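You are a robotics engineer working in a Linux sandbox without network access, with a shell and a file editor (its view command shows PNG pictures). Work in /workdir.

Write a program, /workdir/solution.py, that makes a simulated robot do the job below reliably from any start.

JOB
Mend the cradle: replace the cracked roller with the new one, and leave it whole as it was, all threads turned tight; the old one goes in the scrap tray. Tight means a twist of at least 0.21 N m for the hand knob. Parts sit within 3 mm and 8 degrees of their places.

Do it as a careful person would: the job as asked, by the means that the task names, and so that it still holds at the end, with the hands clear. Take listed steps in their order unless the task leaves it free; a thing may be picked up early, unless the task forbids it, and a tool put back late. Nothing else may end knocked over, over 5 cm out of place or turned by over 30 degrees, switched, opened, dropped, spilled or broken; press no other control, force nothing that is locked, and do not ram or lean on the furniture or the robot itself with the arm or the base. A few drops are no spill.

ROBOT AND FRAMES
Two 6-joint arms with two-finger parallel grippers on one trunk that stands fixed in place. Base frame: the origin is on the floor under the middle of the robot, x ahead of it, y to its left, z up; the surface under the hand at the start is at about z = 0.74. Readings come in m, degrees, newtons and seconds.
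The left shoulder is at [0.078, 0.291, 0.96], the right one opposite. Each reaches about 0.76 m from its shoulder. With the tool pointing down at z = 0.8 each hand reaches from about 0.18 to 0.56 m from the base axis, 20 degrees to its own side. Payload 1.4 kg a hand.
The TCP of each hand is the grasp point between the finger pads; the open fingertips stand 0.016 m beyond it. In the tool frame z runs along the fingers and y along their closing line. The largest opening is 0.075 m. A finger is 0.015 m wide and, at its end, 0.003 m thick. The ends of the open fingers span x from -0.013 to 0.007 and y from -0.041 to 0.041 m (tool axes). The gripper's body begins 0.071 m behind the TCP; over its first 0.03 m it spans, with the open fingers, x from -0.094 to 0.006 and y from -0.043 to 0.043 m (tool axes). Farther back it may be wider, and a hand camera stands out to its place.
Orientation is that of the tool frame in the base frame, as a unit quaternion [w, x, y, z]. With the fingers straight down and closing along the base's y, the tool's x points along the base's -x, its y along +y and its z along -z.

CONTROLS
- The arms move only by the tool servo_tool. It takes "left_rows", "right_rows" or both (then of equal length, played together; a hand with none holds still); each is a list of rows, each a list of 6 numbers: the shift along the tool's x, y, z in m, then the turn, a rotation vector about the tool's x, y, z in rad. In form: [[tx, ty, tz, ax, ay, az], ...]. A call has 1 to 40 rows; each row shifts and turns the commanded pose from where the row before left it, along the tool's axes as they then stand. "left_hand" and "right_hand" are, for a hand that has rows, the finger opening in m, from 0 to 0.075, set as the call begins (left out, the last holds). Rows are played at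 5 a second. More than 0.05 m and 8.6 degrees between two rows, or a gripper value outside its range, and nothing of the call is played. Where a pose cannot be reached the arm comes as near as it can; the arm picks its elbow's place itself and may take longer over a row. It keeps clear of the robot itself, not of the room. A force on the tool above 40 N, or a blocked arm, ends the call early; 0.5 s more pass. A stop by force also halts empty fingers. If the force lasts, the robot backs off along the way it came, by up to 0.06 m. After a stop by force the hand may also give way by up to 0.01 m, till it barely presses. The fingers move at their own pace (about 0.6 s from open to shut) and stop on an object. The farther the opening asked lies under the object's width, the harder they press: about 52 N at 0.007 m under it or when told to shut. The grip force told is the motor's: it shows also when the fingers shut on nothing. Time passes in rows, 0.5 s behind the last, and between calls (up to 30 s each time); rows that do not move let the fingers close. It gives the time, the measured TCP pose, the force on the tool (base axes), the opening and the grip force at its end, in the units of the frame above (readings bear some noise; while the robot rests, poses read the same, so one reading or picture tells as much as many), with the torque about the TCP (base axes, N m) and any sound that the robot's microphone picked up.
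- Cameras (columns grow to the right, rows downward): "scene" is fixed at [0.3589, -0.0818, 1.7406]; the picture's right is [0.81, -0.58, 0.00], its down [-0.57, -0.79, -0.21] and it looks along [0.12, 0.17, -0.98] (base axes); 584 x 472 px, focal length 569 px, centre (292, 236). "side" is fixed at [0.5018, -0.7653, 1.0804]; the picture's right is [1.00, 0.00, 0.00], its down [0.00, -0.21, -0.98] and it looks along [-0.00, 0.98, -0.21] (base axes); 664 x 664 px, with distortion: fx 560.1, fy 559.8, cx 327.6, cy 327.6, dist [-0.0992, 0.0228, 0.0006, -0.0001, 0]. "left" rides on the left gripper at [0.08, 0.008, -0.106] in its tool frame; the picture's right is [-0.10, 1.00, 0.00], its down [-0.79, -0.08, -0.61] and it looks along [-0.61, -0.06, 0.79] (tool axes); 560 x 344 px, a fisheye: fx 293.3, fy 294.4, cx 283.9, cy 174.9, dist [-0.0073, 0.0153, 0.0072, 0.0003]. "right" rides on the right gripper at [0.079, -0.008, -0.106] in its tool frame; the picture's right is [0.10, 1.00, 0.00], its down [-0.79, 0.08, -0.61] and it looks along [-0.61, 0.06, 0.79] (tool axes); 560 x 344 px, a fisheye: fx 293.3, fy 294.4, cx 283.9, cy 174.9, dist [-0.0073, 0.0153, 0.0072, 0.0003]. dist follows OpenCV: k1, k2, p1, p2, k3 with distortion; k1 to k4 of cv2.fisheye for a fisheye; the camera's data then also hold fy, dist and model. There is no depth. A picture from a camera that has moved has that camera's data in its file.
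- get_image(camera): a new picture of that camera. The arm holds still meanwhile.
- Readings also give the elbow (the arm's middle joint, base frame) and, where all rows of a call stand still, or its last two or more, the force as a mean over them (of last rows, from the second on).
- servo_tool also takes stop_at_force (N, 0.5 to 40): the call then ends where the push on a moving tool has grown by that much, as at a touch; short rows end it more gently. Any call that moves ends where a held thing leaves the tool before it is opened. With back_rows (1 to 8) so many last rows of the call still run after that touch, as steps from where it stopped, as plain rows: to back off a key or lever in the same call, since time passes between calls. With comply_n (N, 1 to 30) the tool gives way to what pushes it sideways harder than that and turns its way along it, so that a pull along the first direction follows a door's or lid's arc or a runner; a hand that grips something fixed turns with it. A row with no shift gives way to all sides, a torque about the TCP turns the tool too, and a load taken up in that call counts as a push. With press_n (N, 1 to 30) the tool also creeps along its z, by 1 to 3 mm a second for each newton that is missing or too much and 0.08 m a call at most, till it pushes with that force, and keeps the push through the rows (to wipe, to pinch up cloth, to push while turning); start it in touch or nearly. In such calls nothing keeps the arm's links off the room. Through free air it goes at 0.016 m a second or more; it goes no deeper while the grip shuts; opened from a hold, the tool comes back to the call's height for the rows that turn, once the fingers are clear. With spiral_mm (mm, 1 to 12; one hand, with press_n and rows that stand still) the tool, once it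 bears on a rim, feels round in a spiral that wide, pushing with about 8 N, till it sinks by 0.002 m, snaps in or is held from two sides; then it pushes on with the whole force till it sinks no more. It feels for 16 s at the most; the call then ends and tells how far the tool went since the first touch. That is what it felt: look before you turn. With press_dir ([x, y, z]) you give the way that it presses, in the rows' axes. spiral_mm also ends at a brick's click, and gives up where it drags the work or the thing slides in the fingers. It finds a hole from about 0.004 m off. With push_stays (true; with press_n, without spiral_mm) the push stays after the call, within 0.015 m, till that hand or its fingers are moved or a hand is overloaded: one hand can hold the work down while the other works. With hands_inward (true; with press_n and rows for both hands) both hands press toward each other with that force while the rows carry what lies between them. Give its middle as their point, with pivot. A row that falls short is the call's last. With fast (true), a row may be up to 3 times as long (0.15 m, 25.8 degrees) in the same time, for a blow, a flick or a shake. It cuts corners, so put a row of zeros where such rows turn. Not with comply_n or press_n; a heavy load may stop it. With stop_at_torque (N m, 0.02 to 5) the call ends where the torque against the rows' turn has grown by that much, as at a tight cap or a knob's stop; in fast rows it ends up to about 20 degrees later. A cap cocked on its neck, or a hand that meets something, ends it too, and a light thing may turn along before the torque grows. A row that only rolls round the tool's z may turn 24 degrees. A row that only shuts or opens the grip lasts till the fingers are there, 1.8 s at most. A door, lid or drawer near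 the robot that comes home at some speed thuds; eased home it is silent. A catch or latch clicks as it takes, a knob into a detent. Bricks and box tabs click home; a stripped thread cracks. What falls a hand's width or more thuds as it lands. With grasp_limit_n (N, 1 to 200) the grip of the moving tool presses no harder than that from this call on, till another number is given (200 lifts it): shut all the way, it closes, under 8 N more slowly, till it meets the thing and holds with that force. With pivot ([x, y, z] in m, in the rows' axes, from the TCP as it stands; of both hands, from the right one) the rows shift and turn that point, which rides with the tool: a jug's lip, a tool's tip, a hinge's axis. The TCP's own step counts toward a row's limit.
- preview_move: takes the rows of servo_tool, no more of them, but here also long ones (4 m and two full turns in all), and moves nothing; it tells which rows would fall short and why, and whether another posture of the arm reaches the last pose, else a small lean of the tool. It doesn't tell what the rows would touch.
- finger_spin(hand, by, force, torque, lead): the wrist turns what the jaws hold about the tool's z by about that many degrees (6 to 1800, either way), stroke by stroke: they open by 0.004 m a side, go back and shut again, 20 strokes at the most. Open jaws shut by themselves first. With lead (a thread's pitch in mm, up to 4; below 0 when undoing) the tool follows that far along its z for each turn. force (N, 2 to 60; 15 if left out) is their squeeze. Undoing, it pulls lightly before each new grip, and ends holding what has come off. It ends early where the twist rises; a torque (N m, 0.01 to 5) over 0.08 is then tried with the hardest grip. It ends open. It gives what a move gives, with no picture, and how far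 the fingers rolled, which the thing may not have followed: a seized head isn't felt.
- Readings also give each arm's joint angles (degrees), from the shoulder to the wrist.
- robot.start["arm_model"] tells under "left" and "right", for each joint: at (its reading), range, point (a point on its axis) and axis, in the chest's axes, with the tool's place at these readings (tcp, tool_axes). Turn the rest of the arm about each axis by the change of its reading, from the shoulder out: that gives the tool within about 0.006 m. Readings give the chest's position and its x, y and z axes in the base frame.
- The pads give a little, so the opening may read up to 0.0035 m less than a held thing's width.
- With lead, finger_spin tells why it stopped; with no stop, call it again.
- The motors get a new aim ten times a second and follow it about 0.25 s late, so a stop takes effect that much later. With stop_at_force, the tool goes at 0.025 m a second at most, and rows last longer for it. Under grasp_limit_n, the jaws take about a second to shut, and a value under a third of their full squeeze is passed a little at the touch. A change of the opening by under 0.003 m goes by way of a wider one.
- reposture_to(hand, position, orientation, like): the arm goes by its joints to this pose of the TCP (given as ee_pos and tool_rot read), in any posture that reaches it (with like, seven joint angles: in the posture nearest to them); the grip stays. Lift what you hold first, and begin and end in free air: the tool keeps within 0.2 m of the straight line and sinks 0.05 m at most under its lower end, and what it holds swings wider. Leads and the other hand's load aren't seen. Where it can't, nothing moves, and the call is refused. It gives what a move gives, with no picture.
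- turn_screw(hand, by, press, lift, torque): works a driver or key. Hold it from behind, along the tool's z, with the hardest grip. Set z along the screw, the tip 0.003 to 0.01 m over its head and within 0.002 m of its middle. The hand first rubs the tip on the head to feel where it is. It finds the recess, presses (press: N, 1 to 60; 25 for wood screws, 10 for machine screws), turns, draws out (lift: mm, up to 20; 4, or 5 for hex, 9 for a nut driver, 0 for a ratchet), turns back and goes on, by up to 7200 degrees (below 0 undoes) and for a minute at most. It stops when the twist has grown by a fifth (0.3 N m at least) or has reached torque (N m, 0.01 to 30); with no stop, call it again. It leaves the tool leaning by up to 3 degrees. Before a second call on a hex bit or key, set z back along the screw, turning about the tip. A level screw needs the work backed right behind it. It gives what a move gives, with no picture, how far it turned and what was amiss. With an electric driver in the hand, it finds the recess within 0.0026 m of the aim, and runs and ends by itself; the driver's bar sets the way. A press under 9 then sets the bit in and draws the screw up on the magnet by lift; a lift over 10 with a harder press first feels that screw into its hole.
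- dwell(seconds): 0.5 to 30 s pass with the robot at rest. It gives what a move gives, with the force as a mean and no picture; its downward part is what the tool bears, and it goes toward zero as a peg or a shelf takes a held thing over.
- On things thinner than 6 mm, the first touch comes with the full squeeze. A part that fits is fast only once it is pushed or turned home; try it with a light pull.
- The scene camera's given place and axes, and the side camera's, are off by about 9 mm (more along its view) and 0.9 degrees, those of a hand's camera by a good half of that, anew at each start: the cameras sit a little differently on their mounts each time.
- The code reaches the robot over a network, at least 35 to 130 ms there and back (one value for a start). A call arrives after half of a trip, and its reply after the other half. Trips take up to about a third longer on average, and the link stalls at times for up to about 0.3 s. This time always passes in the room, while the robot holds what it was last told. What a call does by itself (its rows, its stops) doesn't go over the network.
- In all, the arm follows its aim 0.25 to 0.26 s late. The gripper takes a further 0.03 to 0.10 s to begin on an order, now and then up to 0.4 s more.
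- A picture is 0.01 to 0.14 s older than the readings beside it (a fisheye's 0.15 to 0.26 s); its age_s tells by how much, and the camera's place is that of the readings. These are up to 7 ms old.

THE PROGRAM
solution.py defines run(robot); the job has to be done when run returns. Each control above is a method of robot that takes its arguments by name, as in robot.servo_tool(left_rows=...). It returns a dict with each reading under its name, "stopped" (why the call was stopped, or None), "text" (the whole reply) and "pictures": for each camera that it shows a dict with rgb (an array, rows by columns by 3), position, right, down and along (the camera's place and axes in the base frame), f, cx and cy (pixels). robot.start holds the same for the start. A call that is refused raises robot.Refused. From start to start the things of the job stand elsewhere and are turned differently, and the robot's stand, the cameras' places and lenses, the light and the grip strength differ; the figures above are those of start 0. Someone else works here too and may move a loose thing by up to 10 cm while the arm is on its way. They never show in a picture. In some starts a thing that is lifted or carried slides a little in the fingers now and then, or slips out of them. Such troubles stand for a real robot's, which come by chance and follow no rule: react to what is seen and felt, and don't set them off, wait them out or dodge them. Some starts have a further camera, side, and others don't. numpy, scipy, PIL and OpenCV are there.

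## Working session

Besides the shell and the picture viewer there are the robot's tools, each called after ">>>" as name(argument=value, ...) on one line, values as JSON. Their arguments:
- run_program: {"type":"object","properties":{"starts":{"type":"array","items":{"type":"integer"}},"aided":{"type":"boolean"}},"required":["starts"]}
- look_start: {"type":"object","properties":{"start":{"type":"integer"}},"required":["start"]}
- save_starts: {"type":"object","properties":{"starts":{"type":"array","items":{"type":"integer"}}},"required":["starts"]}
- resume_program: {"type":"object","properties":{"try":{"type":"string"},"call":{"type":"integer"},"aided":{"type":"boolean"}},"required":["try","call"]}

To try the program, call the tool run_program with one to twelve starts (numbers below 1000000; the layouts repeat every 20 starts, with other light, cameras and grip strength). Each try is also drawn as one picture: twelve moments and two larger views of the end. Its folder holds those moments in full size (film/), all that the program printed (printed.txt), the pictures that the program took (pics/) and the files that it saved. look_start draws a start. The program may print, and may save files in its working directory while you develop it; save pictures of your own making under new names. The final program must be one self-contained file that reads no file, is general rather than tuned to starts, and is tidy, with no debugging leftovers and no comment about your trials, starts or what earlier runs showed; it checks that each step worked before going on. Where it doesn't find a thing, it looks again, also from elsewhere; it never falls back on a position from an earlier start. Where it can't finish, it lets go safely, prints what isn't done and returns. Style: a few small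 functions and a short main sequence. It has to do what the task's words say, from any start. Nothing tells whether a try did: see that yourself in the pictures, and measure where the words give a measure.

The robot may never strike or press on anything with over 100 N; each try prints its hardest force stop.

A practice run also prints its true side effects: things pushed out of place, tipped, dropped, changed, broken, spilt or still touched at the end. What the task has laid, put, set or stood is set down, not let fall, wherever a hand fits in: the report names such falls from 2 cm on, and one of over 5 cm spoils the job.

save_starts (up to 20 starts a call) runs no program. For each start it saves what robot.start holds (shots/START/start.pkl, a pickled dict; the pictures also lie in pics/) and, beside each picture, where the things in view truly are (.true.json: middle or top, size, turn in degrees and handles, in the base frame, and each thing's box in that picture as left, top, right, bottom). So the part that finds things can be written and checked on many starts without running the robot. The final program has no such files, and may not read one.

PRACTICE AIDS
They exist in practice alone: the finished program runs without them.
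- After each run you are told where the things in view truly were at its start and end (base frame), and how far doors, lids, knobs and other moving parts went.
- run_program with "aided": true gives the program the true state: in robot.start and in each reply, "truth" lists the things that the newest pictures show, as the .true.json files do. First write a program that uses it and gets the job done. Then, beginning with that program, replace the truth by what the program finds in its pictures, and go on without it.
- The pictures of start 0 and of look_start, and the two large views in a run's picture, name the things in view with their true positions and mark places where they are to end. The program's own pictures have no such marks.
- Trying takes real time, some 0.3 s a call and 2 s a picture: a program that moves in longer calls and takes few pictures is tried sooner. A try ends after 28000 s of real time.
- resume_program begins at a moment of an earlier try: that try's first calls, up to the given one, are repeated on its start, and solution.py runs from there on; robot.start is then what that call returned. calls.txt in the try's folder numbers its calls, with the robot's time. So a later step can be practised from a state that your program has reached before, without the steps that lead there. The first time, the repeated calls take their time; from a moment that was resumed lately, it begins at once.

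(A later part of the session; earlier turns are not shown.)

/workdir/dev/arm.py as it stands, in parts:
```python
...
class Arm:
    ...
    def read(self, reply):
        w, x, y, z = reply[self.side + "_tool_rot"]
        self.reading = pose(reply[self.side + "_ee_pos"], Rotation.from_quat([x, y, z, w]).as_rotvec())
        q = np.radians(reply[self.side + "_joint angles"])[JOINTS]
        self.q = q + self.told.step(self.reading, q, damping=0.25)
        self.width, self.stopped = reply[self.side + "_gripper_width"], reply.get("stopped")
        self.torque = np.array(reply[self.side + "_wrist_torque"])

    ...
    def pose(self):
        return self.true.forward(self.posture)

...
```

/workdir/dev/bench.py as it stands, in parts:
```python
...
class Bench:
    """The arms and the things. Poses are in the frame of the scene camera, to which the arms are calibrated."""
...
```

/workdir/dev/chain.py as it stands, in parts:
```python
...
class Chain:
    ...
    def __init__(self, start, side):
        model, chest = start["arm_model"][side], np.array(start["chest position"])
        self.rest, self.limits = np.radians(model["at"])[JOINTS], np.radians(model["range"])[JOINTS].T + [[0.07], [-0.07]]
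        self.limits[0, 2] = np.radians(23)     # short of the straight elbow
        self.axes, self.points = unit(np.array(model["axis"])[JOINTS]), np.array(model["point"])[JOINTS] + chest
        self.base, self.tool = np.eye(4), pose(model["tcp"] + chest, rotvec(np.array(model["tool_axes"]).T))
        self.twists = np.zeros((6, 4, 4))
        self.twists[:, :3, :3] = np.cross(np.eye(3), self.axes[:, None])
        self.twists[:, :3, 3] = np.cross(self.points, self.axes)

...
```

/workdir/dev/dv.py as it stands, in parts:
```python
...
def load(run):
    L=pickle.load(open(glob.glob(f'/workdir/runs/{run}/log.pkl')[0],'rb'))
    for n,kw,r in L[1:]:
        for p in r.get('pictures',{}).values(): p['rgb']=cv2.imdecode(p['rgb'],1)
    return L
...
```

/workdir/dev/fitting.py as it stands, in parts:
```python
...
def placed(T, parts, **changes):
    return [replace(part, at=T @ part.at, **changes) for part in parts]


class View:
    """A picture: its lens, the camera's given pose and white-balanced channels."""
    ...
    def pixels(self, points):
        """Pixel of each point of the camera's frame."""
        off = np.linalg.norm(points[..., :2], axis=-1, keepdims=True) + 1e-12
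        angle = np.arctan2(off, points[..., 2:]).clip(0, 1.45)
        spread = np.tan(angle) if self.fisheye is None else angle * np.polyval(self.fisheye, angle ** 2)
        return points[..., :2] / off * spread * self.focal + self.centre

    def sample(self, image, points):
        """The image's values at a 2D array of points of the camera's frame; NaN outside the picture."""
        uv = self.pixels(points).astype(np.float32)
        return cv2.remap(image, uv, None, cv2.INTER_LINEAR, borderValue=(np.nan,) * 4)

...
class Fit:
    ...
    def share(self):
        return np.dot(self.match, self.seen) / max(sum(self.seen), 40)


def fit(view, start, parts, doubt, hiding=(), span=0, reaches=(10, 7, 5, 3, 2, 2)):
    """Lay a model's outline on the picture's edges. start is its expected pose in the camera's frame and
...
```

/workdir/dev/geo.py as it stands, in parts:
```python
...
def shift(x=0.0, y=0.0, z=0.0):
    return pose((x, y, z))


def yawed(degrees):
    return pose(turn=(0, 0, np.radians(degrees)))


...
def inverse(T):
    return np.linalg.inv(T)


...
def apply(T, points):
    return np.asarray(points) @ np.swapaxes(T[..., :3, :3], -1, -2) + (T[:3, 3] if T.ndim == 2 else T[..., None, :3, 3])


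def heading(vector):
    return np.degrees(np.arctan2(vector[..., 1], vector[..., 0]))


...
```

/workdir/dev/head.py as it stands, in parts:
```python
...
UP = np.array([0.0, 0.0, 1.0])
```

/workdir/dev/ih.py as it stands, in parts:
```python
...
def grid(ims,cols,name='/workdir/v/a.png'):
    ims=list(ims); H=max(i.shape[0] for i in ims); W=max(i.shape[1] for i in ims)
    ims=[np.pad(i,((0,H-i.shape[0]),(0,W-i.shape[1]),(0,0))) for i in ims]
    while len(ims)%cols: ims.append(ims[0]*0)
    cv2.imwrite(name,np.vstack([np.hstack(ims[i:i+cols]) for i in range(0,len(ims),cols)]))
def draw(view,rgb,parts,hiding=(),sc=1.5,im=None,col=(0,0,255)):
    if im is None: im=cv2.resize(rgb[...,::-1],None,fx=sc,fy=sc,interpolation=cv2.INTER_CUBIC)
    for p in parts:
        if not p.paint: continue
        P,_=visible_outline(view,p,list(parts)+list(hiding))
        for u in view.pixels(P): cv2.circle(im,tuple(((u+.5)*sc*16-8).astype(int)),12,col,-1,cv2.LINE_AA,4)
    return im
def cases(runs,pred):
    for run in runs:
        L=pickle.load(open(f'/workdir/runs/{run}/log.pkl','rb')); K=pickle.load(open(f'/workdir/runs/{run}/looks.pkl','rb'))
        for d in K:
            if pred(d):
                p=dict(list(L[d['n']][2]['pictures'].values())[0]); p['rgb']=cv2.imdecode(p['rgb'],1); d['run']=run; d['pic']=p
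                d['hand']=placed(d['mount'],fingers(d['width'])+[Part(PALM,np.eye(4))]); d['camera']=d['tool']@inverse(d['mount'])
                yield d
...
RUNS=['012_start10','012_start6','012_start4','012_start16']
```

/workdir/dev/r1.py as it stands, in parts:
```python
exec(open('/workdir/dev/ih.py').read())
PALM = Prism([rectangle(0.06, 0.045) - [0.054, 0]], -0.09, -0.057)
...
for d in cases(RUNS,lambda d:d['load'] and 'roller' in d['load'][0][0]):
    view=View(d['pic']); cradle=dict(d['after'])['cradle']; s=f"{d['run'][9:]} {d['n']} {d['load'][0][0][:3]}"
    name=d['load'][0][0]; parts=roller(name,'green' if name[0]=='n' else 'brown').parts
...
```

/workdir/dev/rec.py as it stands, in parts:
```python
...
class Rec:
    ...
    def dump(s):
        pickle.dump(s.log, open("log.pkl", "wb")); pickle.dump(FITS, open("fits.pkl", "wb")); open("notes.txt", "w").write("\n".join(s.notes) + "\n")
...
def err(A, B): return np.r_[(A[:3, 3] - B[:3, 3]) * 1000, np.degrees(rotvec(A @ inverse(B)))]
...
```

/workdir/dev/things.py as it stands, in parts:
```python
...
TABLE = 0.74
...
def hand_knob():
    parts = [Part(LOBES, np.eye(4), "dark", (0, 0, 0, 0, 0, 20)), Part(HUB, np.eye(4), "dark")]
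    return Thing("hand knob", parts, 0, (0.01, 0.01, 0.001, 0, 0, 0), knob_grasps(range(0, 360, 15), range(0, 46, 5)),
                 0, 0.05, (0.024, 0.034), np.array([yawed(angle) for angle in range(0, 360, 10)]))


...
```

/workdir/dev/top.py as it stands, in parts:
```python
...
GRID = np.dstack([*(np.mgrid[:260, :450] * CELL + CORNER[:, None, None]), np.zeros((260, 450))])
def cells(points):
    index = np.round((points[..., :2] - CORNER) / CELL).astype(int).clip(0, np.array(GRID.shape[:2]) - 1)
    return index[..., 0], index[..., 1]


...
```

View /workdir/v/a.png

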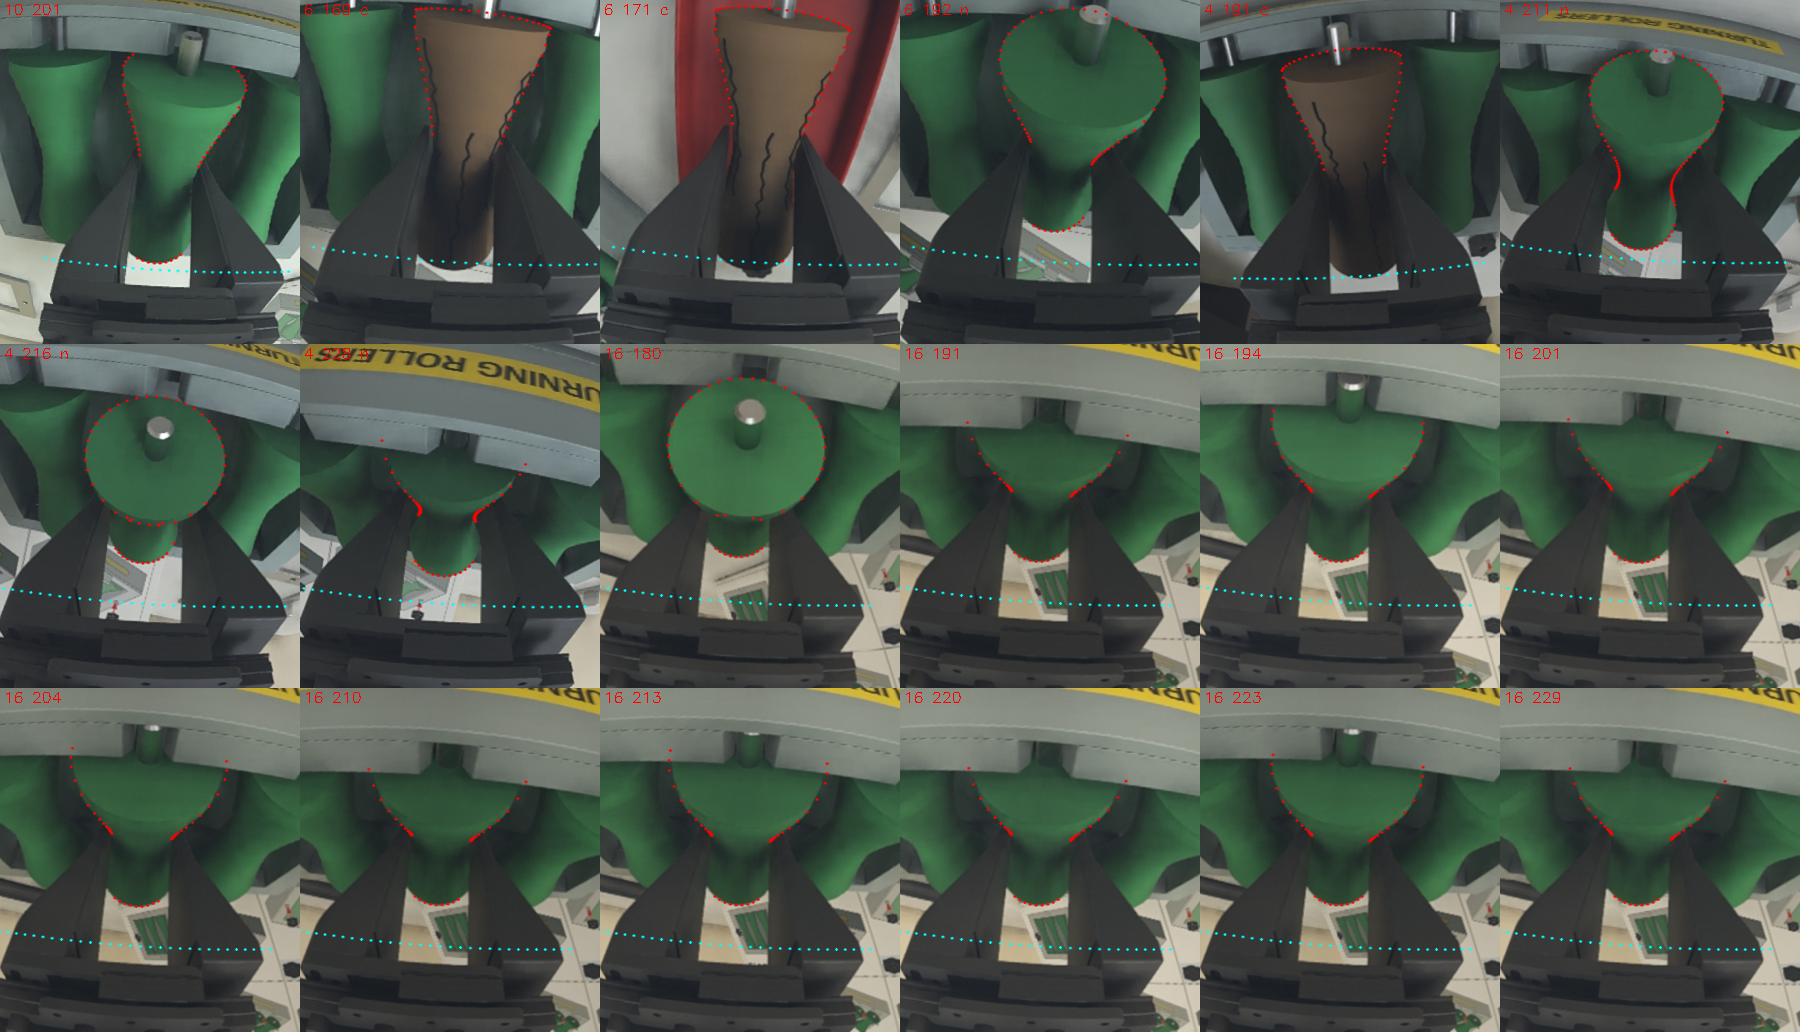

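```bash
cd /workdir/dev; awk '/STEP screw_on/{f=1} f' /workdir/runs/012_start10/notes.txt | grep -v -E "travel|land|sink" | cut -c1-175; echo; awk '/STEP screw_on/{f=1} f' /workdir/runs/012_start4/notes.txt | grep -v -E "travel|land|sink" | cut -c1-175 | head -50
```

```text
[345 729s] STEP screw_on
[345 729s]    plan turn the hand knob 0.0
[345 729s]    strokes right 0 -75.0 105.0
[345 729s]    plan reach the hand knob 0.1
[345 729s] take hand knob right [ 0.87  0.5  21.5 ] tool z [-0. -0. -1.] | truth-me [-11.   5.] yaw -23 foot 0.740 tilt 0
[347 733s]    look hand knob 0.82 34 [ 2.63  0.86  0.32  0.   -0.    0.  ]
[349 736s]    look hand knob 0.82 34 [-1.15 -0.38  0.35 -0.    0.    0.  ]
[351 740s]    width 0.0305 | truth-me [-12.   5.] yaw -23 foot 0.740 tilt 0
[353 742s]    hand hand knob 0.55 22 [ 1.39  0.18  0.15 -0.06  0.09  0.05]
[353 742s]    lifted | truth-me [-10.   5.] yaw -23 foot 0.771 tilt 0
[355 747s]    hand hand knob 0.55 22 [ 0.31 -0.01 -0.35  0.01 -0.3   0.06]
[355 747s]    look cradle 0.97 187 [ 1.65  0.82  0.44  0.02  0.12 -0.14]
[357 749s]    hand hand knob 0.53 22 [ 0.03 -0.   -0.04  0.02  0.03  0.06]
[357 749s]    look cradle 0.96 191 [-0.9  -0.26  0.28  0.1  -0.02 -0.34]
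[358 751s]    above [-0.49 -0.55 18.19  0.15  0.06 -0.06] true [-0.6 -0.2 18. ] yaw -34 tilt 0
[361 754s]    down 7.0 true [-0.6 -0.2  7. ] yaw -34 tilt 0
[362 754s]    hand hand knob 0.55 23 [ 0.21 -0.06 -0.27  0.03 -0.29  0.06]
[362 754s]    look cradle 0.95 195 [-0.3   0.24 -0.26 -0.15 -0.02  0.22]
[362 754s]    seen 7.7
[363 756s] STOP stopped in row 5 (right hand): the torque grew by the amount asked; the commanded pose is now the measured one
[363 756s]    stroke 6 0.0304 [ 0.09 -0.73 -0.04] true [-0.6 -0.2  7. ] yaw -41 tilt 0 | truth-me [-10.   5.] yaw -0 foot 0.740 tilt 0
[367 763s] STOP stopped in row 5 (right hand): the torque grew by the amount asked; the commanded pose is now the measured one
[367 763s]    stroke 6 0.0294 [ 0.03 -0.73 -0.09] true [-0.6 -0.2  7. ] yaw -47 tilt 0 | truth-me [-10.   5.] yaw -0 foot 0.740 tilt 0
[370 767s] STEP screw_on
[370 767s]    plan turn the hand knob 0.0
[370 767s]    strokes right 0 -120.0 60.0
[370 767s]    plan reach the hand knob 0.1
[370 767s] take hand knob right [-1.   0.  21.5] tool z [-0. -0. -1.] | truth-me [-10.   8.] yaw 21 foot 0.740 tilt 0
[372 775s]    look hand knob 0.78 33 [-3.77  1.54  0.14  0.   -0.    0.  ]
[377 783s]    look hand knob 0.82 34 [-1.67  1.98  0.31 -0.    0.    0.  ]
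[381 791s]    width 0.0289 | truth-me [-0.  4.] yaw 24 foot 0.740 tilt 1
[383 793s]    hand hand knob 0.57 23 [-0.36  0.08 -0.93  0.01 -0.45 -0.06]
[383 793s]    lifted | truth-me [-7.  5.] yaw 22 foot 0.769 tilt 1
[385 800s]    hand hand knob 0.55 23 [ 0.07 -0.02 -0.01  0.08 -0.05 -0.05]
[385 800s]    look cradle 0.86 130 [ 0.33 -1.31 -0.86  0.22 -0.34 -0.12]
[389 807s]    hand hand knob 0.55 23 [-0.02  0.07 -0.1  -0.02  0.1  -0.01]
[389 807s]    look cradle 0.83 103 [-2.67 -0.07  0.7  -0.13  0.21 -0.52]
[394 817s]    above [ 0.13 -0.06 18.03  0.18  0.02  1.24] true [-0.4  0.1 18. ] yaw -2 tilt 1
[396 819s]    down 12.1 true [-0.5  1.1 13. ] yaw -1 tilt 1
[398 826s]    wiggled 8.9 true [-0.3 -0.9  9. ] yaw 0 tilt 1
[399 826s]    hand hand knob 0.55 23 [ 0.17  0.03 -0.29  0.03  0.03 -0.01]
[399 826s]    look cradle 0.83 89 [-0.64  0.03  0.06  0.    0.06  0.1 ]
[399 826s]    seen 9.1
[400 833s]    stroke 179 0.0288 [ 0.2  -0.11  0.04] true [-0.3 -0.9  7. ] yaw 1 tilt 0 | truth-me [-7.  6.] yaw 0 foot 0.740 tilt 0
[403 847s]    stroke 179 0.0293 [ 0.11 -0.03  0.09] true [-0.4  0.1  7. ] yaw 5 tilt 0 | truth-me [-6.  6.] yaw 0 foot 0.740 tilt 0
[406 859s]    stroke 178 0.0295 [-0.18 -0.37  0.07] true [-0.4  0.1  6. ] yaw 8 tilt 0 | truth-me [-6.  6.] yaw 0 foot 0.740 tilt 0
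[409 870s] STOP stopped in row 16 (right hand): the torque grew by the amount asked; the commanded pose is now the measured one
[409 870s]    stroke 84 0.0304 [ 0.21 -0.1  -0.07] true [-0.4  0.1  6. ] yaw -74 tilt 0 | truth-me [-6.  6.] yaw 0 foot 0.740 tilt 0
[414 884s] STOP stopped in row 18 (right hand): the torque grew by the amount asked; the commanded pose is now the measured one
[414 884s]    stroke 96 0.029 [-0.22  0.48 -0.04] true [-0.3 -0.9  5. ] yaw 37 tilt 0 | truth-me [-7.  6.] yaw 0 foot 0.740 tilt 0
[417 896s]    stroke 179 0.029 [-0.13  0.1   0.06] true [-0.3 -0.9  5. ] yaw 42 tilt 0 | truth-me [-7.  6.] yaw 0 foot 0.740 tilt 0
[420 909s]    stroke 179 0.0288 [0.01 0.02 0.09] true [-0.3 -0.9  4. ] yaw 47 tilt 0 | truth-me [-7.  6.] yaw 0 foot 0.740 tilt 0
[423 921s] STOP stopped in row 20 (right hand): the torque grew by the amount asked; the commanded pose is now the measured one
[423 921s]    stroke 110 0.0298 [-0.22  0.5  -0.06] true [-0.3 -0.9  4. ] yaw -58 tilt 0 | truth-me [-7.  6.] yaw 0 foot 0.740 tilt 0
[426 933s]    stroke 178 0.0302 [0.02 0.24 0.05] true [-0.3 -0.9  3. ] yaw -55 tilt 0 | truth-me [-7.  6.] yaw 0 foot 0.740 tilt 0
[429 946s] STOP stopped in row 24 (right hand): the torque grew by the amount asked; the commanded pose is now the measured one
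[429 946s]    stroke 145 0.0288 [-0.05  0.03 -0.02] true [-0.3 -0.9  3. ] yaw -14 tilt 0 | truth-me [-7.  6.] yaw 0 foot 0.740 tilt 0
[432 960s]    stroke 179 0.0297 [-0.08  0.28  0.04] true [-0.3 -0.9  2. ] yaw -11 tilt 0 | truth-me [-7.  6.] yaw 0 foot 0.740 tilt 0
[435 974s]    stroke 178 0.0294 [-0.25 -0.09  0.04] true [-0.3 -0.9  2. ] yaw -6 tilt 0 | truth-me [-7.  6.] yaw 0 foot 0.740 tilt 0
[439 996s]    stroke 179 0.0287 [-0.27  0.12  0.06] true [-0.3 -0.9  1. ] yaw -3 tilt 0 | truth-me [-7.  6.] yaw 0 foot 0.740 tilt 0
[442 1011s] STOP stopped in row 31 (right hand): the torque grew by the amount asked; the commanded pose is now the measured one
[442 1011s]    stroke 85 0.029 [-0.33  0.36  0.03] true [-0.3 -0.9  1. ] yaw -86 tilt 0 | truth-me [-7.  6.] yaw 0 foot 0.740 tilt 0
[446 1032s]    stroke 179 0.0295 [-0.03  0.06  0.06] true [-0.3 -0.9  0. ] yaw -88 tilt 0 | truth-me [-7.  6.] yaw 0 foot 0.740 tilt 0
[449 1043s] STOP stopped in row 20 (right hand): the torque grew by the amount asked; the commanded pose is now the measured one
[449 1043s]    stroke 45 0.0292 [-0.04  0.08 -0.09] true [-0.3 -0.9  0. ] yaw 46 tilt 0 | truth-me [-7.  6.] yaw 0 foot 0.740 tilt 0
[452 1049s] STOP stopped in row 5 (right hand): the torque grew by the amount asked; the commanded pose is now the measured one
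[452 1049s]    stroke 1 0.029 [ 0.07 -0.03 -0.04] true [-0.3 -0.9  0. ] yaw 46 tilt 0 | truth-me [-7.  6.] yaw 0 foot 0.740 tilt 0

[257 617s] STEP screw_on
[257 617s]    plan turn the hand knob 0.0
[257 617s]    strokes left 0 -125.0 55.0
[257 617s]    plan reach the hand knob 0.0
[257 617s] take hand knob left [-0.97 -0.26 21.5 ] tool z [ 0.  0. -1.] | truth-me [10.  1.] yaw 65 foot 0.740 tilt 0
[259 622s]    look hand knob 0.85 36 [ 1.14  0.28 -0.01 -0.   -0.    0.  ]
[262 626s]    look hand knob 0.82 36 [ 0.63  0.82 -0.02  0.    0.    0.  ]
[264 631s]    width 0.0305 | truth-me [ 6. -0.] yaw 66 foot 0.740 tilt 0
[266 633s]    hand hand knob 0.55 22 [-1.23 -0.05  0.13 -0.05 -0.18 -0.01]
[266 633s]    lifted | truth-me [ 8. -1.] yaw 66 foot 0.772 tilt 1
[268 639s]    hand hand knob 0.53 22 [ 0.02  0.01 -0.05  0.03 -0.14 -0.02]
[268 639s]    look cradle 0.90 366 [-2.21  1.72 -3.76  0.02  0.09  0.35]
[271 644s]    hand hand knob 0.55 22 [-0.12  0.    0.16  0.02 -0.08 -0.01]
[271 644s]    look cradle 0.91 350 [ 0.35 -0.04  0.91  0.05 -0.2  -0.08]
[274 650s]    above [ 0.54 -0.2  18.85 -0.06 -0.15  0.14] true [-0.5  1.6 18. ] yaw -41 tilt 1
[276 652s]    down 13.7 true [ 0.4  2.1 13. ] yaw -41 tilt 1
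[278 658s]    wiggled 10.3 true [-0.8  0.2 10. ] yaw -41 tilt 2
[279 658s]    hand hand knob 0.53 22 [ 0.08 -0.05  0.    0.03 -0.24 -0.01]
[279 658s]    look cradle 0.89 351 [-0.43 -1.06 -0.28 -0.05  0.08 -0.21]
[279 658s]    seen 10.6
[282 661s]    hand hand knob 0.47 22 [-0.34  0.07  0.33 -0.    0.1  -0.02]
[282 661s]    look cradle 0.89 352 [ 0.26  0.45  0.63 -0.01 -0.    0.04]
[283 664s]    above [ 0.07  0.28 16.75  0.07  0.17  0.16] true [-0.5  1.6 17. ] yaw -41 tilt 1
[286 667s]    down 7.5 true [0.1 0.7 7. ] yaw -41 tilt 0
[287 667s]    hand hand knob 0.55 22 [ 0.11 -0.05  0.12  0.05 -0.11 -0.01]
[287 667s]    look cradle 0.89 348 [-0.37  0.02 -0.45  0.09  0.03  0.05]
[287 667s]    seen 7.7
[288 668s] STOP stopped in row 6 (left hand): the torque grew by the amount asked; the commanded pose is now the measured one
[288 668s]    stroke 8 0.0305 [-0.38 -0.26 -0.08] true [0.1 0.7 7. ] yaw -48 tilt 0 | truth-me [11. -3.] yaw -0 foot 0.740 tilt 0
[292 682s]    stroke 178 0.0307 [-0.41 -0.47  0.03] true [0.1 0.7 7. ] yaw -47 tilt 0 | truth-me [11. -3.] yaw -0 foot 0.740 tilt 0
[295 696s]    stroke 179 0.0299 [-0.04 -0.44  0.07] true [-0.8  0.2  6. ] yaw -31 tilt 0 | truth-me [11. -3.] yaw -0 foot 0.740 tilt 0
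[298 710s]    stroke 178 0.0289 [-0.17 -0.31  0.05] true [-0.8  0.2  6. ] yaw -24 tilt 0 | truth-me [11. -3.] yaw -0 foot 0.740 tilt 0
[301 722s]    stroke 178 0.0307 [-0.37 -0.3   0.09] true [-0.8  0.2  5. ] yaw -1 tilt 0 | truth-me [11. -3.] yaw -0 foot 0.740 tilt 0
[304 738s]    stroke 179 0.0291 [ 0.02 -0.35  0.03] true [-0.8  0.2  5. ] yaw 20 tilt 0 | truth-me [11. -3.] yaw -0 foot 0.740 tilt 0
[307 752s]    stroke 178 0.0289 [-0.31 -0.57  0.05] true [-0.8  0.2  4. ] yaw 23 tilt 0 | truth-me [11. -3.] yaw -0 foot 0.740 tilt 0
[310 765s]    stroke 179 0.0302 [-0.29 -0.38  0.08] true [-0.2 -0.7  3. ] yaw 34 tilt 0 | truth-me [11. -4.] yaw -0 foot 0.740 tilt 0
[313 777s]    stroke 178 0.0306 [-0.46 -0.51  0.07] true [-0.2 -0.7  3. ] yaw 37 tilt 0 | truth-me [11. -4.] yaw -0 foot 0.740 tilt 0
[316 790s]    stroke 178 0.0294 [0.04 0.04 0.05] true [-0.2 -0.7  2. ] yaw 62 tilt 0 | truth-me [11. -4.] yaw -0 foot 0.740 tilt 0
[319 803s]    stroke 178 0.0288 [-0.35 -0.25  0.04] true [-0.2 -0.7  2. ] yaw 69 tilt 0 | truth-me [11. -4.] yaw -0 foot 0.740 tilt 0
[322 817s] STOP stopped in row 30 (left hand): the torque grew by the amount asked; the commanded pose is now the measured one
[322 817s]    stroke 82 0.0309 [ 0.19 -0.15 -0.04] true [-0.2 -0.7  1. ] yaw 1 tilt 0 | truth-me [11. -4.] yaw -0 foot 0.740 tilt 0
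[326 837s]    stroke 179 0.0306 [-0.06 -0.17  0.11] true [-0.2 -0.7  1. ] yaw 2 tilt 0 | truth-me [11. -4.] yaw -0 foot 0.740 tilt 0
[329 844s] STOP stopped in row 4 (left hand): the torque grew by the amount asked; the commanded pose is now the measured one
[329 844s]    stroke 2 0.0301 [-0.01  0.2  -0.1 ] true [-0.2 -0.7  1. ] yaw 7 tilt 0 | truth-me [11. -4.] yaw -0 foot 0.740 tilt 0
[333 866s]    stroke 179 0.0306 [0.1  0.14 0.06] true [-0.2 -0.7  0. ] yaw 8 tilt 0 | truth-me [11. -4.] yaw -0 foot 0.740 tilt 0
[336 880s] STOP stopped in row 34 (left hand): the torque grew by the amount asked; the commanded pose is now the measured one
[336 880s]    stroke 90 0.0309 [-0.12  0.16 -0.14] true [-0.2 -0.7  0. ] yaw -56 tilt 0 | truth-me [11. -4.] yaw -0 foot 0.740 tilt 0
[339 889s] STOP stopped in row 13 (left hand): the torque grew by the amount asked; the commanded pose is now the measured one
[339 889s]    stroke 26 0.0305 [-0.19 -0.07 -0.08] true [-0.2 -0.7  0. ] yaw -81 tilt 0 | truth-me [11. -4.] yaw -0 foot 0.740 tilt 0
[342 895s] STOP stopped in row 5 (left hand): the torque grew by the amount asked; the commanded pose is now the measured one
```

```bash
cd /workdir/dev; cat > k1.py <<'EOF'
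exec(open('/workdir/dev/ih.py').read())
ims=[]
SL=[pose((x,0,z),(0,np.radians(p),0)) for p in (0,-8,8,-16,16) for x,z in ((0,0),(-.005,0),(.005,0),(0,.004))]
for d in cases(RUNS,lambda d:d['load'] and 'knob' in d['load'][0][0]):
    view=View(d['pic']); s=f"{d['run'][9:]} {d['n']}"; at=d['load'][0][1]; parts=hand_knob().parts
    F=[fit(view,d['mount']@S,[replace(p,at=p.at@yawed(ph)) for p in placed(at,parts)],(0.004, 0.0007, 0.004, 1, 5, 1),d['hand']) for S in SL for ph in (0,20,40)]
    f=max(F,key=Fit.share); f0=max(F[:3],key=Fit.share)
    print(s,'%.2f'%f0.share(),err(inverse(d['mount'])@f0.pose,np.eye(4)).round(1)[[0,2,4]],'%.2f'%f.share(),err(inverse(d['mount'])@f.pose,np.eye(4)).round(1)[[0,2,4]])
    im=draw(view,d['pic']['rgb'],placed(f0.pose,f0.parts),d['hand'],sc=3); ims.append(im[330:780,600:1080])
grid(ims[::3][:8],4)
m=pickle.load(open('/workdir/shots/0/start.pkl','rb'))['arm_model']['left']; print(m['point'][-1],m['axis'][-1],m['tcp'],m['tool_axes'])
EOF
python k1.py
```

```text
10 73 0.53 [ 0.4 -0.1  0.5] 0.55 [ 1.6 -4.4  8.5]
10 133 0.50 [-0.4 -0.9 -1.2] 0.53 [-0.2  0.3 -5.7]
10 353 0.55 [1.4 0.1 0.1] 0.60 [ 1.5 -1.3  4.2]
10 355 0.55 [ 0.3 -0.4 -0.4] 0.60 [ 0.5 -1.9  3.9]
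10 357 0.53 [ 0.  -0.1  0. ] 0.57 [ 0.2 -1.5  4.3]
10 362 0.55 [ 0.2 -0.2 -0.5] 0.60 [ 0.3 -1.6  4.3]
10 383 0.57 [-0.4 -0.9 -0.5] 0.57 [-0.4 -0.9 -0.5]
10 385 0.55 [0. 0. 0.] 0.55 [0. 0. 0.]
10 389 0.55 [ 0.  -0.2  0.2] 0.57 [-0.3  0.6 -0.9]
10 399 0.55 [ 0.1 -0.3  0.2] 0.55 [ 0.1 -0.3  0.2]
6 84 0.55 [-0.   1.  -0.1] 0.55 [-0.   1.  -0.1]
6 138 0.50 [ 1.3 -0.9 -0.4] 0.53 [ 0.9 -2.3  4.9]
4 103 0.62 [-0.2  1.2  0.4] 0.70 [ 0.9 -0.9  2.2]
4 161 0.50 [-1.  -0.5 -0.1] 0.53 [ 0.4 -4.8  8.6]
4 266 0.55 [-1.3  0.2 -0.4] 0.57 [-1.  -1.6  4.2]
4 268 0.53 [ 0.1 -0.1 -0.2] 0.53 [ 0.1 -0.1 -0.2]
4 271 0.55 [-0.2  0.3 -0.2] 0.57 [ 0.2 -1.9  4.8]
4 279 0.53 [ 0.1  0.  -0.5] 0.53 [ 0.1  0.  -0.5]
4 282 0.47 [-0.4  0.4  0. ] 0.53 [ 0.4 -2.1  4.8]
4 287 0.55 [ 0.   0.2 -0.2] 0.55 [ 0.   0.2 -0.2]
4 355 0.60 [-1.7 -0.2 -1.1] 0.65 [-2.7  1.6 -2.7]
4 357 0.60 [-0.1  0.3  0.2] 0.65 [ 1.  -1.8  2. ]
4 359 0.60 [ 0.  -0.1 -0.4] 0.68 [ 0.1 -0.6  1. ]
4 369 0.60 [ 0.   0.2 -0.7] 0.65 [ 0.2 -0.6  1.1]
16 66 0.62 [ 0.3 -0.1 -0.1] 0.62 [ 0.3 -0.1 -0.1]
16 127 0.55 [ 4.2 -1.5 -0.6] 0.60 [ 4.3 -3.2  3.6]
[0.3374, 0.1606, 0.1427] [-0.0266, -0.006, 0.9996] [0.2969, 0.1619, 0.0106] [[-0.9996, 0.0122, -0.0265], [0.012, 0.9999, 0.0064], [0.0266, 0.006, -0.9996]]
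```

View /workdir/v/a.png

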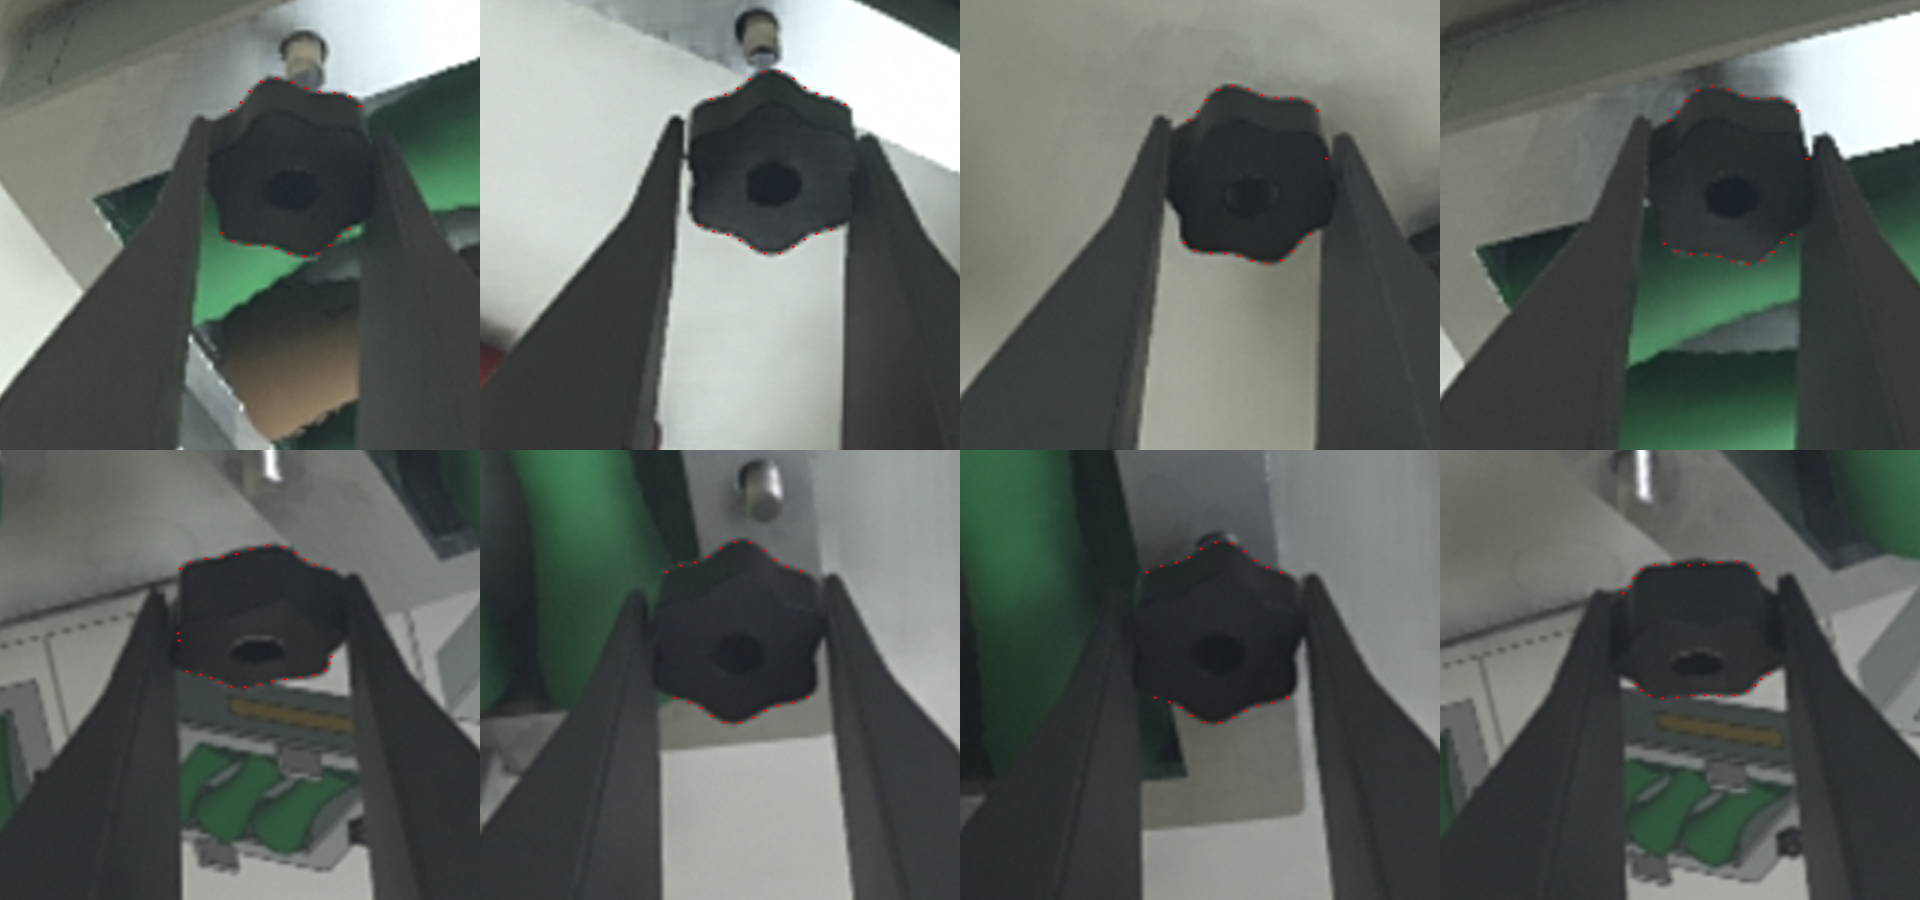

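```bash
cd /workdir/dev; cat > s1.py <<'EOF'
exec(open('/workdir/dev/ih.py').read())
ims=[]; SC=[]
for run in RUNS+['011_start6']:
    L=pickle.load(open(f'/workdir/runs/{run}/log.pkl','rb')); first=None
    for i,(n,kw,r) in enumerate(L):
        if i and kw.get('camera')=='scene':
            p=dict(r['pictures']['scene']); p['rgb']=cv2.imdecode(p['rgb'],1); first=first or p
            t=[t for t in r['truth'] if t['name']=='keeper frame']
            if t and t[0]['foot_top_z'][0]<.76:
                SC.append((run,i,p,first,r['truth'])); v=View(p); u=v.pixels(apply(inverse(v.pose),t[0]['centre'])).astype(int); print(run,i,t[0]['centre'],u)
                crop=lambda a:cv2.resize(np.pad(a,((100,100),(100,100),(0,0)))[u[1]:u[1]+200,u[0]:u[0]+200][...,::-1],None,fx=2,fy=2,interpolation=cv2.INTER_CUBIC)
                ims+= [crop(p['rgb']),crop(np.clip(128+3*(p['rgb'].astype(int)-first['rgb']),0,255).astype(np.uint8))]
pickle.dump(SC,open('scenes.pkl','wb')); grid(ims[:12],4)
EOF
python s1.py
```

```text
012_start10 310 [0.592, -0.549, 0.755] [275  41]
012_start10 317 [0.544, -0.624, 0.755] [317  35]
012_start6 314 [0.39, 0.188, 0.755] [111 304]
012_start16 254 [0.421, 0.073, 0.755] [548 401]
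012_start16 324 [0.366, 0.127, 0.755] [587 380]
012_start16 325 [0.366, 0.127, 0.755] [587 380]
012_start16 326 [0.366, 0.127, 0.755] [587 380]
012_start16 327 [0.366, 0.127, 0.755] [587 380]
```

View /workdir/v/a.png

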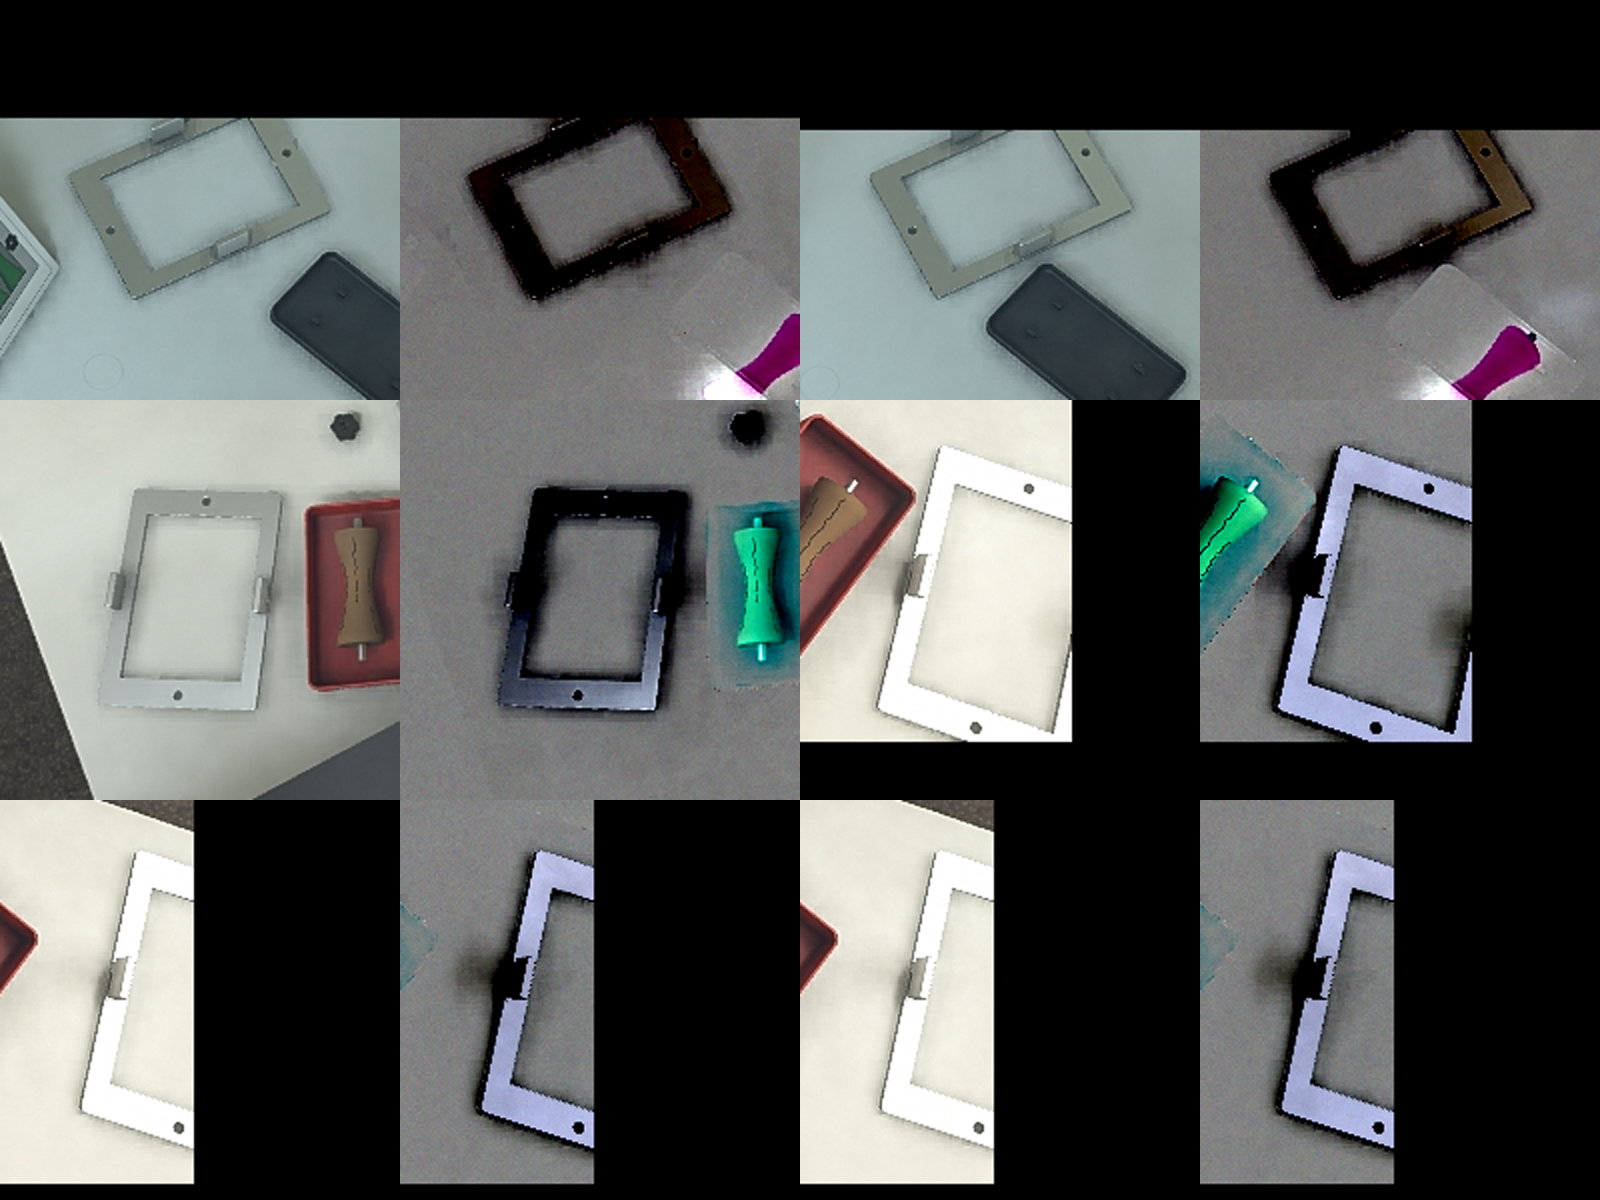

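```bash
cd /workdir/dev; sed -n 1,60p /workdir/runs/012_start6/notes.txt | grep -v -E "travel|land" | cut -c1-160 | head -30; cat > t17.py <<'EOF'
exec(open('/workdir/dev/ih.py').read())
REPLAY=('012_start6',10**6)
class No:
    start=None
    class Refused(Exception): pass
class Done(BaseException): pass
ims=[]
_s=Bench.survey
def survey(b):
    _s(b); p=dict(REC.log[-1][2]['pictures']['scene']); p['rgb']=cv2.imdecode(p['rgb'],1); v=View(p)
    im=np.nan_to_num(v.sample(p['rgb'].astype(np.float32),apply(inverse(v.pose),GRID+TABLE*UP)))[...,::-1].astype(np.uint8).copy()
    im[b.bare]=im[b.bare]*[1,1,.6]
    for q in b.leaflet: cv2.polylines(im,[np.array(cells(apply(q.at,[[-.24,0,0],[.24,0,0],[.24,.3,0],[-.24,.3,0]]))).T[:,::-1].astype(np.int32)],True,(255,0,0),1)
    ims.append(cv2.resize(im[::-1,::-1][:260,60:420],None,fx=2,fy=2))
    if len(ims)==2: grid(ims,2); raise Done
Bench.survey=survey
try: run(No())
except Done: pass
EOF
python t17.py
```

```text
[0 0s] STEP get_ready
[3 10s]    find cradle 0.83 0.97 | truth-me [-13. -10.] yaw -0 foot 0.740 tilt 0
[3 10s]    find scrap tray 0.77 0.97 
[3 10s]    find new roller 0.85 0.93 | truth-me [-14. -12.] yaw 0 foot 0.740 tilt 0
[16 53s]    cal 0.91 [-17.21 -17.78   8.66  -2.23   1.67   1.09]
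[16 53s]    cal 0.95 [-0.76 -2.21 -0.33 -0.22 -0.45 -0.04]
[16 53s]    cal 0.87 [-0.24  0.96 -0.52  0.29 -0.38 -0.17]
[16 53s]    cal 0.90 [-1.63  0.02  1.67  0.01  0.21  0.08]
[16 53s]    cal 0.85 [ 1.05 -2.37  5.35 -0.52 -0.03  0.05]
[16 53s]    cal 0.76 [-0.23 -0.13  0.4  -0.29 -0.17  0.01]
[16 53s] calib left 6 5.1 [ 0.63 -1.91  0.88 -0.04 -1.29  2.68] [5.09 7.4  5.31]
[30 94s]    cal 0.96 [-5.24 -9.12  2.32 -1.25 -1.56  1.77]
[30 94s]    cal 0.93 [ 0.89  1.17 -0.19  0.1  -0.28 -0.22]
[30 94s]    cal 0.94 [-1.71  0.08 -0.48 -0.    0.25  0.11]
[30 94s]    cal 0.97 [ 1.51 -2.85  0.31 -0.34 -0.53  0.26]
[30 94s]    cal 0.86 [-1.65 -0.05  0.   -0.25  0.14 -0.2 ]
[30 94s]    cal 0.84 [ 0.4  -0.32  0.46 -0.2  -0.08  0.04]
[30 94s] calib right 6 1.6 [ 1.15  0.43 -0.97 -0.73  1.26 -1.22] [17.13 10.89  2.34]
[30 94s]    plan put the keeper frame aside 2.4
[30 94s] STEP lay_new_roller_ready
[30 94s]    direct 3.9
[30 94s] STEP unscrew
[30 94s] TROUBLE no hand can turn the hand knob
[30 94s] STEP unscrew
[33 104s]    find cradle 0.83 0.98 | truth-me [-13. -10.] yaw -0 foot 0.740 tilt 0
[33 104s]    find scrap tray 0.79 0.97 
[33 104s]    find new roller 0.85 0.90 | truth-me [-14. -12.] yaw 0 foot 0.740 tilt 0
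[33 104s]    plan turn the hand knob 0.0
[33 104s]    strokes right 0 -110.0 70.0
[35 111s]    look cradle 0.82 251 [-4.64 -1.6   1.97  0.1   0.14 -0.04]
```

View /workdir/v/a.png

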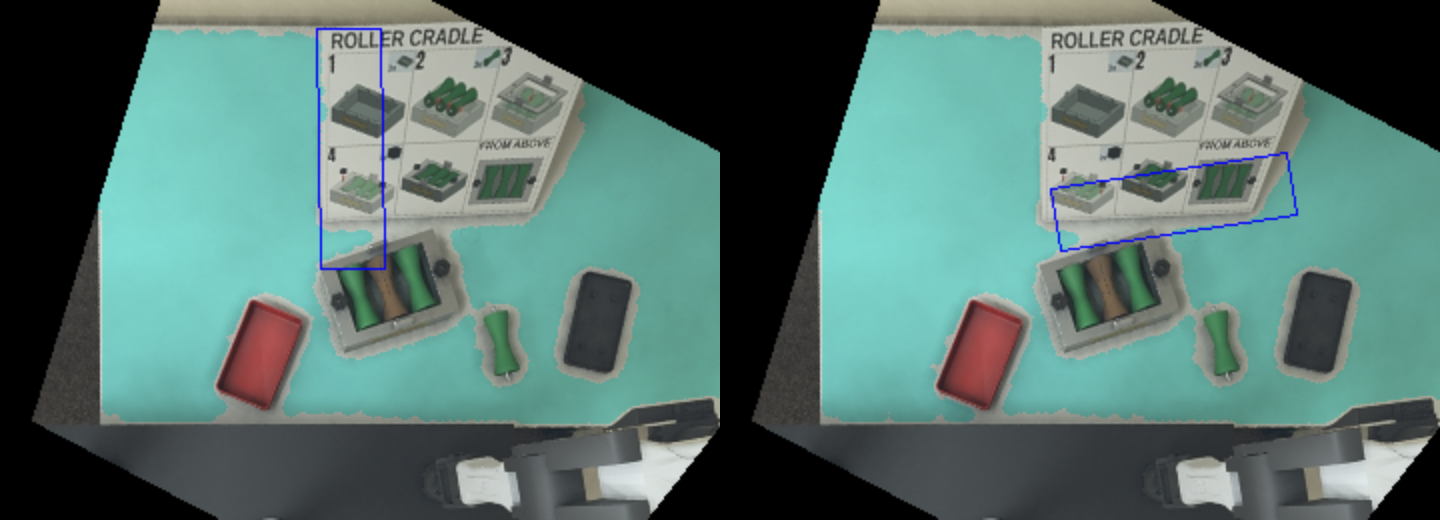

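```bash
cd /workdir/dev; cat > l1.py <<'EOF'
exec(open('/workdir/dev/ih.py').read())
import json
ims=[]
for i in range(20):
    S=pickle.load(open(f'/workdir/shots/{i}/start.pkl','rb')); T=[]
    for f in glob.glob(f'/workdir/shots/{i}/pics/*.true.json'):
        d=json.load(open(f)); T+=d['things'] if isinstance(d,dict) else d
    g=lambda n:next((t for t in T if t['name']==n),None)
    l,c=g('roller leaflet'),g('roller cradle')
    if l is None: print(i,'none'); continue
    print(i,l['centre'],l['size'],'normal',l['yaw']+90,'az %.0f'%heading(np.array(l['centre'])),'from cradle %.0f'%heading(np.array(l['centre'])-c['centre']),'dist %.2f'%np.linalg.norm((np.array(l['centre'])-c['centre'])[:2]))
    v=View(S['pictures']['scene']); P=shift(*l['centre'][:2],TABLE)@yawed(l['yaw'])@shift(y=-l['size'][1]/2)@pose(turn=(np.radians(65),0,0))
    g=np.dstack([*np.meshgrid(np.arange(-.25,.25,.0015),np.arange(.33,-.03,-.0015)),np.zeros((240,334))])
    ims.append(np.nan_to_num(v.sample(S['pictures']['scene']['rgb'].astype(np.float32),apply(inverse(v.pose)@P,g)))[...,::-1].astype(np.uint8))
grid(ims,5)
EOF
python l1.py
```

```text
0 none
1 [0.681, 0.311, 0.873] [0.42, 0.193, 0.265] normal 54.0 az 25 from cradle 44 dist 0.28
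2 [0.674, 0.199, 0.873] [0.42, 0.193, 0.265] normal 56.0 az 16 from cradle 46 dist 0.33
3 none
4 [0.702, 0.176, 0.873] [0.42, 0.193, 0.265] normal 48.0 az 14 from cradle 13 dist 0.28
5 [0.71, 0.303, 0.873] [0.42, 0.193, 0.265] normal 53.0 az 23 from cradle 38 dist 0.28
6 [0.683, -0.301, 0.873] [0.42, 0.193, 0.265] normal 3.0 az -24 from cradle -17 dist 0.27
7 none
8 [0.732, 0.175, 0.873] [0.42, 0.193, 0.265] normal 40.0 az 13 from cradle 19 dist 0.27
9 none
10 [0.645, -0.156, 0.873] [0.42, 0.193, 0.265] normal 19.0 az -14 from cradle 13 dist 0.37
11 [0.638, 0.278, 0.873] [0.42, 0.193, 0.265] normal 46.0 az 24 from cradle 63 dist 0.29
12 none
13 none
14 [0.67, -0.442, 0.873] [0.42, 0.193, 0.265] normal 0.0 az -33 from cradle -27 dist 0.36
15 [0.642, 0.236, 0.873] [0.42, 0.193, 0.265] normal 51.0 az 20 from cradle 55 dist 0.36
16 none
17 none
18 none
19 [0.665, -0.451, 0.873] [0.42, 0.193, 0.265] normal -9.0 az -34 from cradle -30 dist 0.35
```

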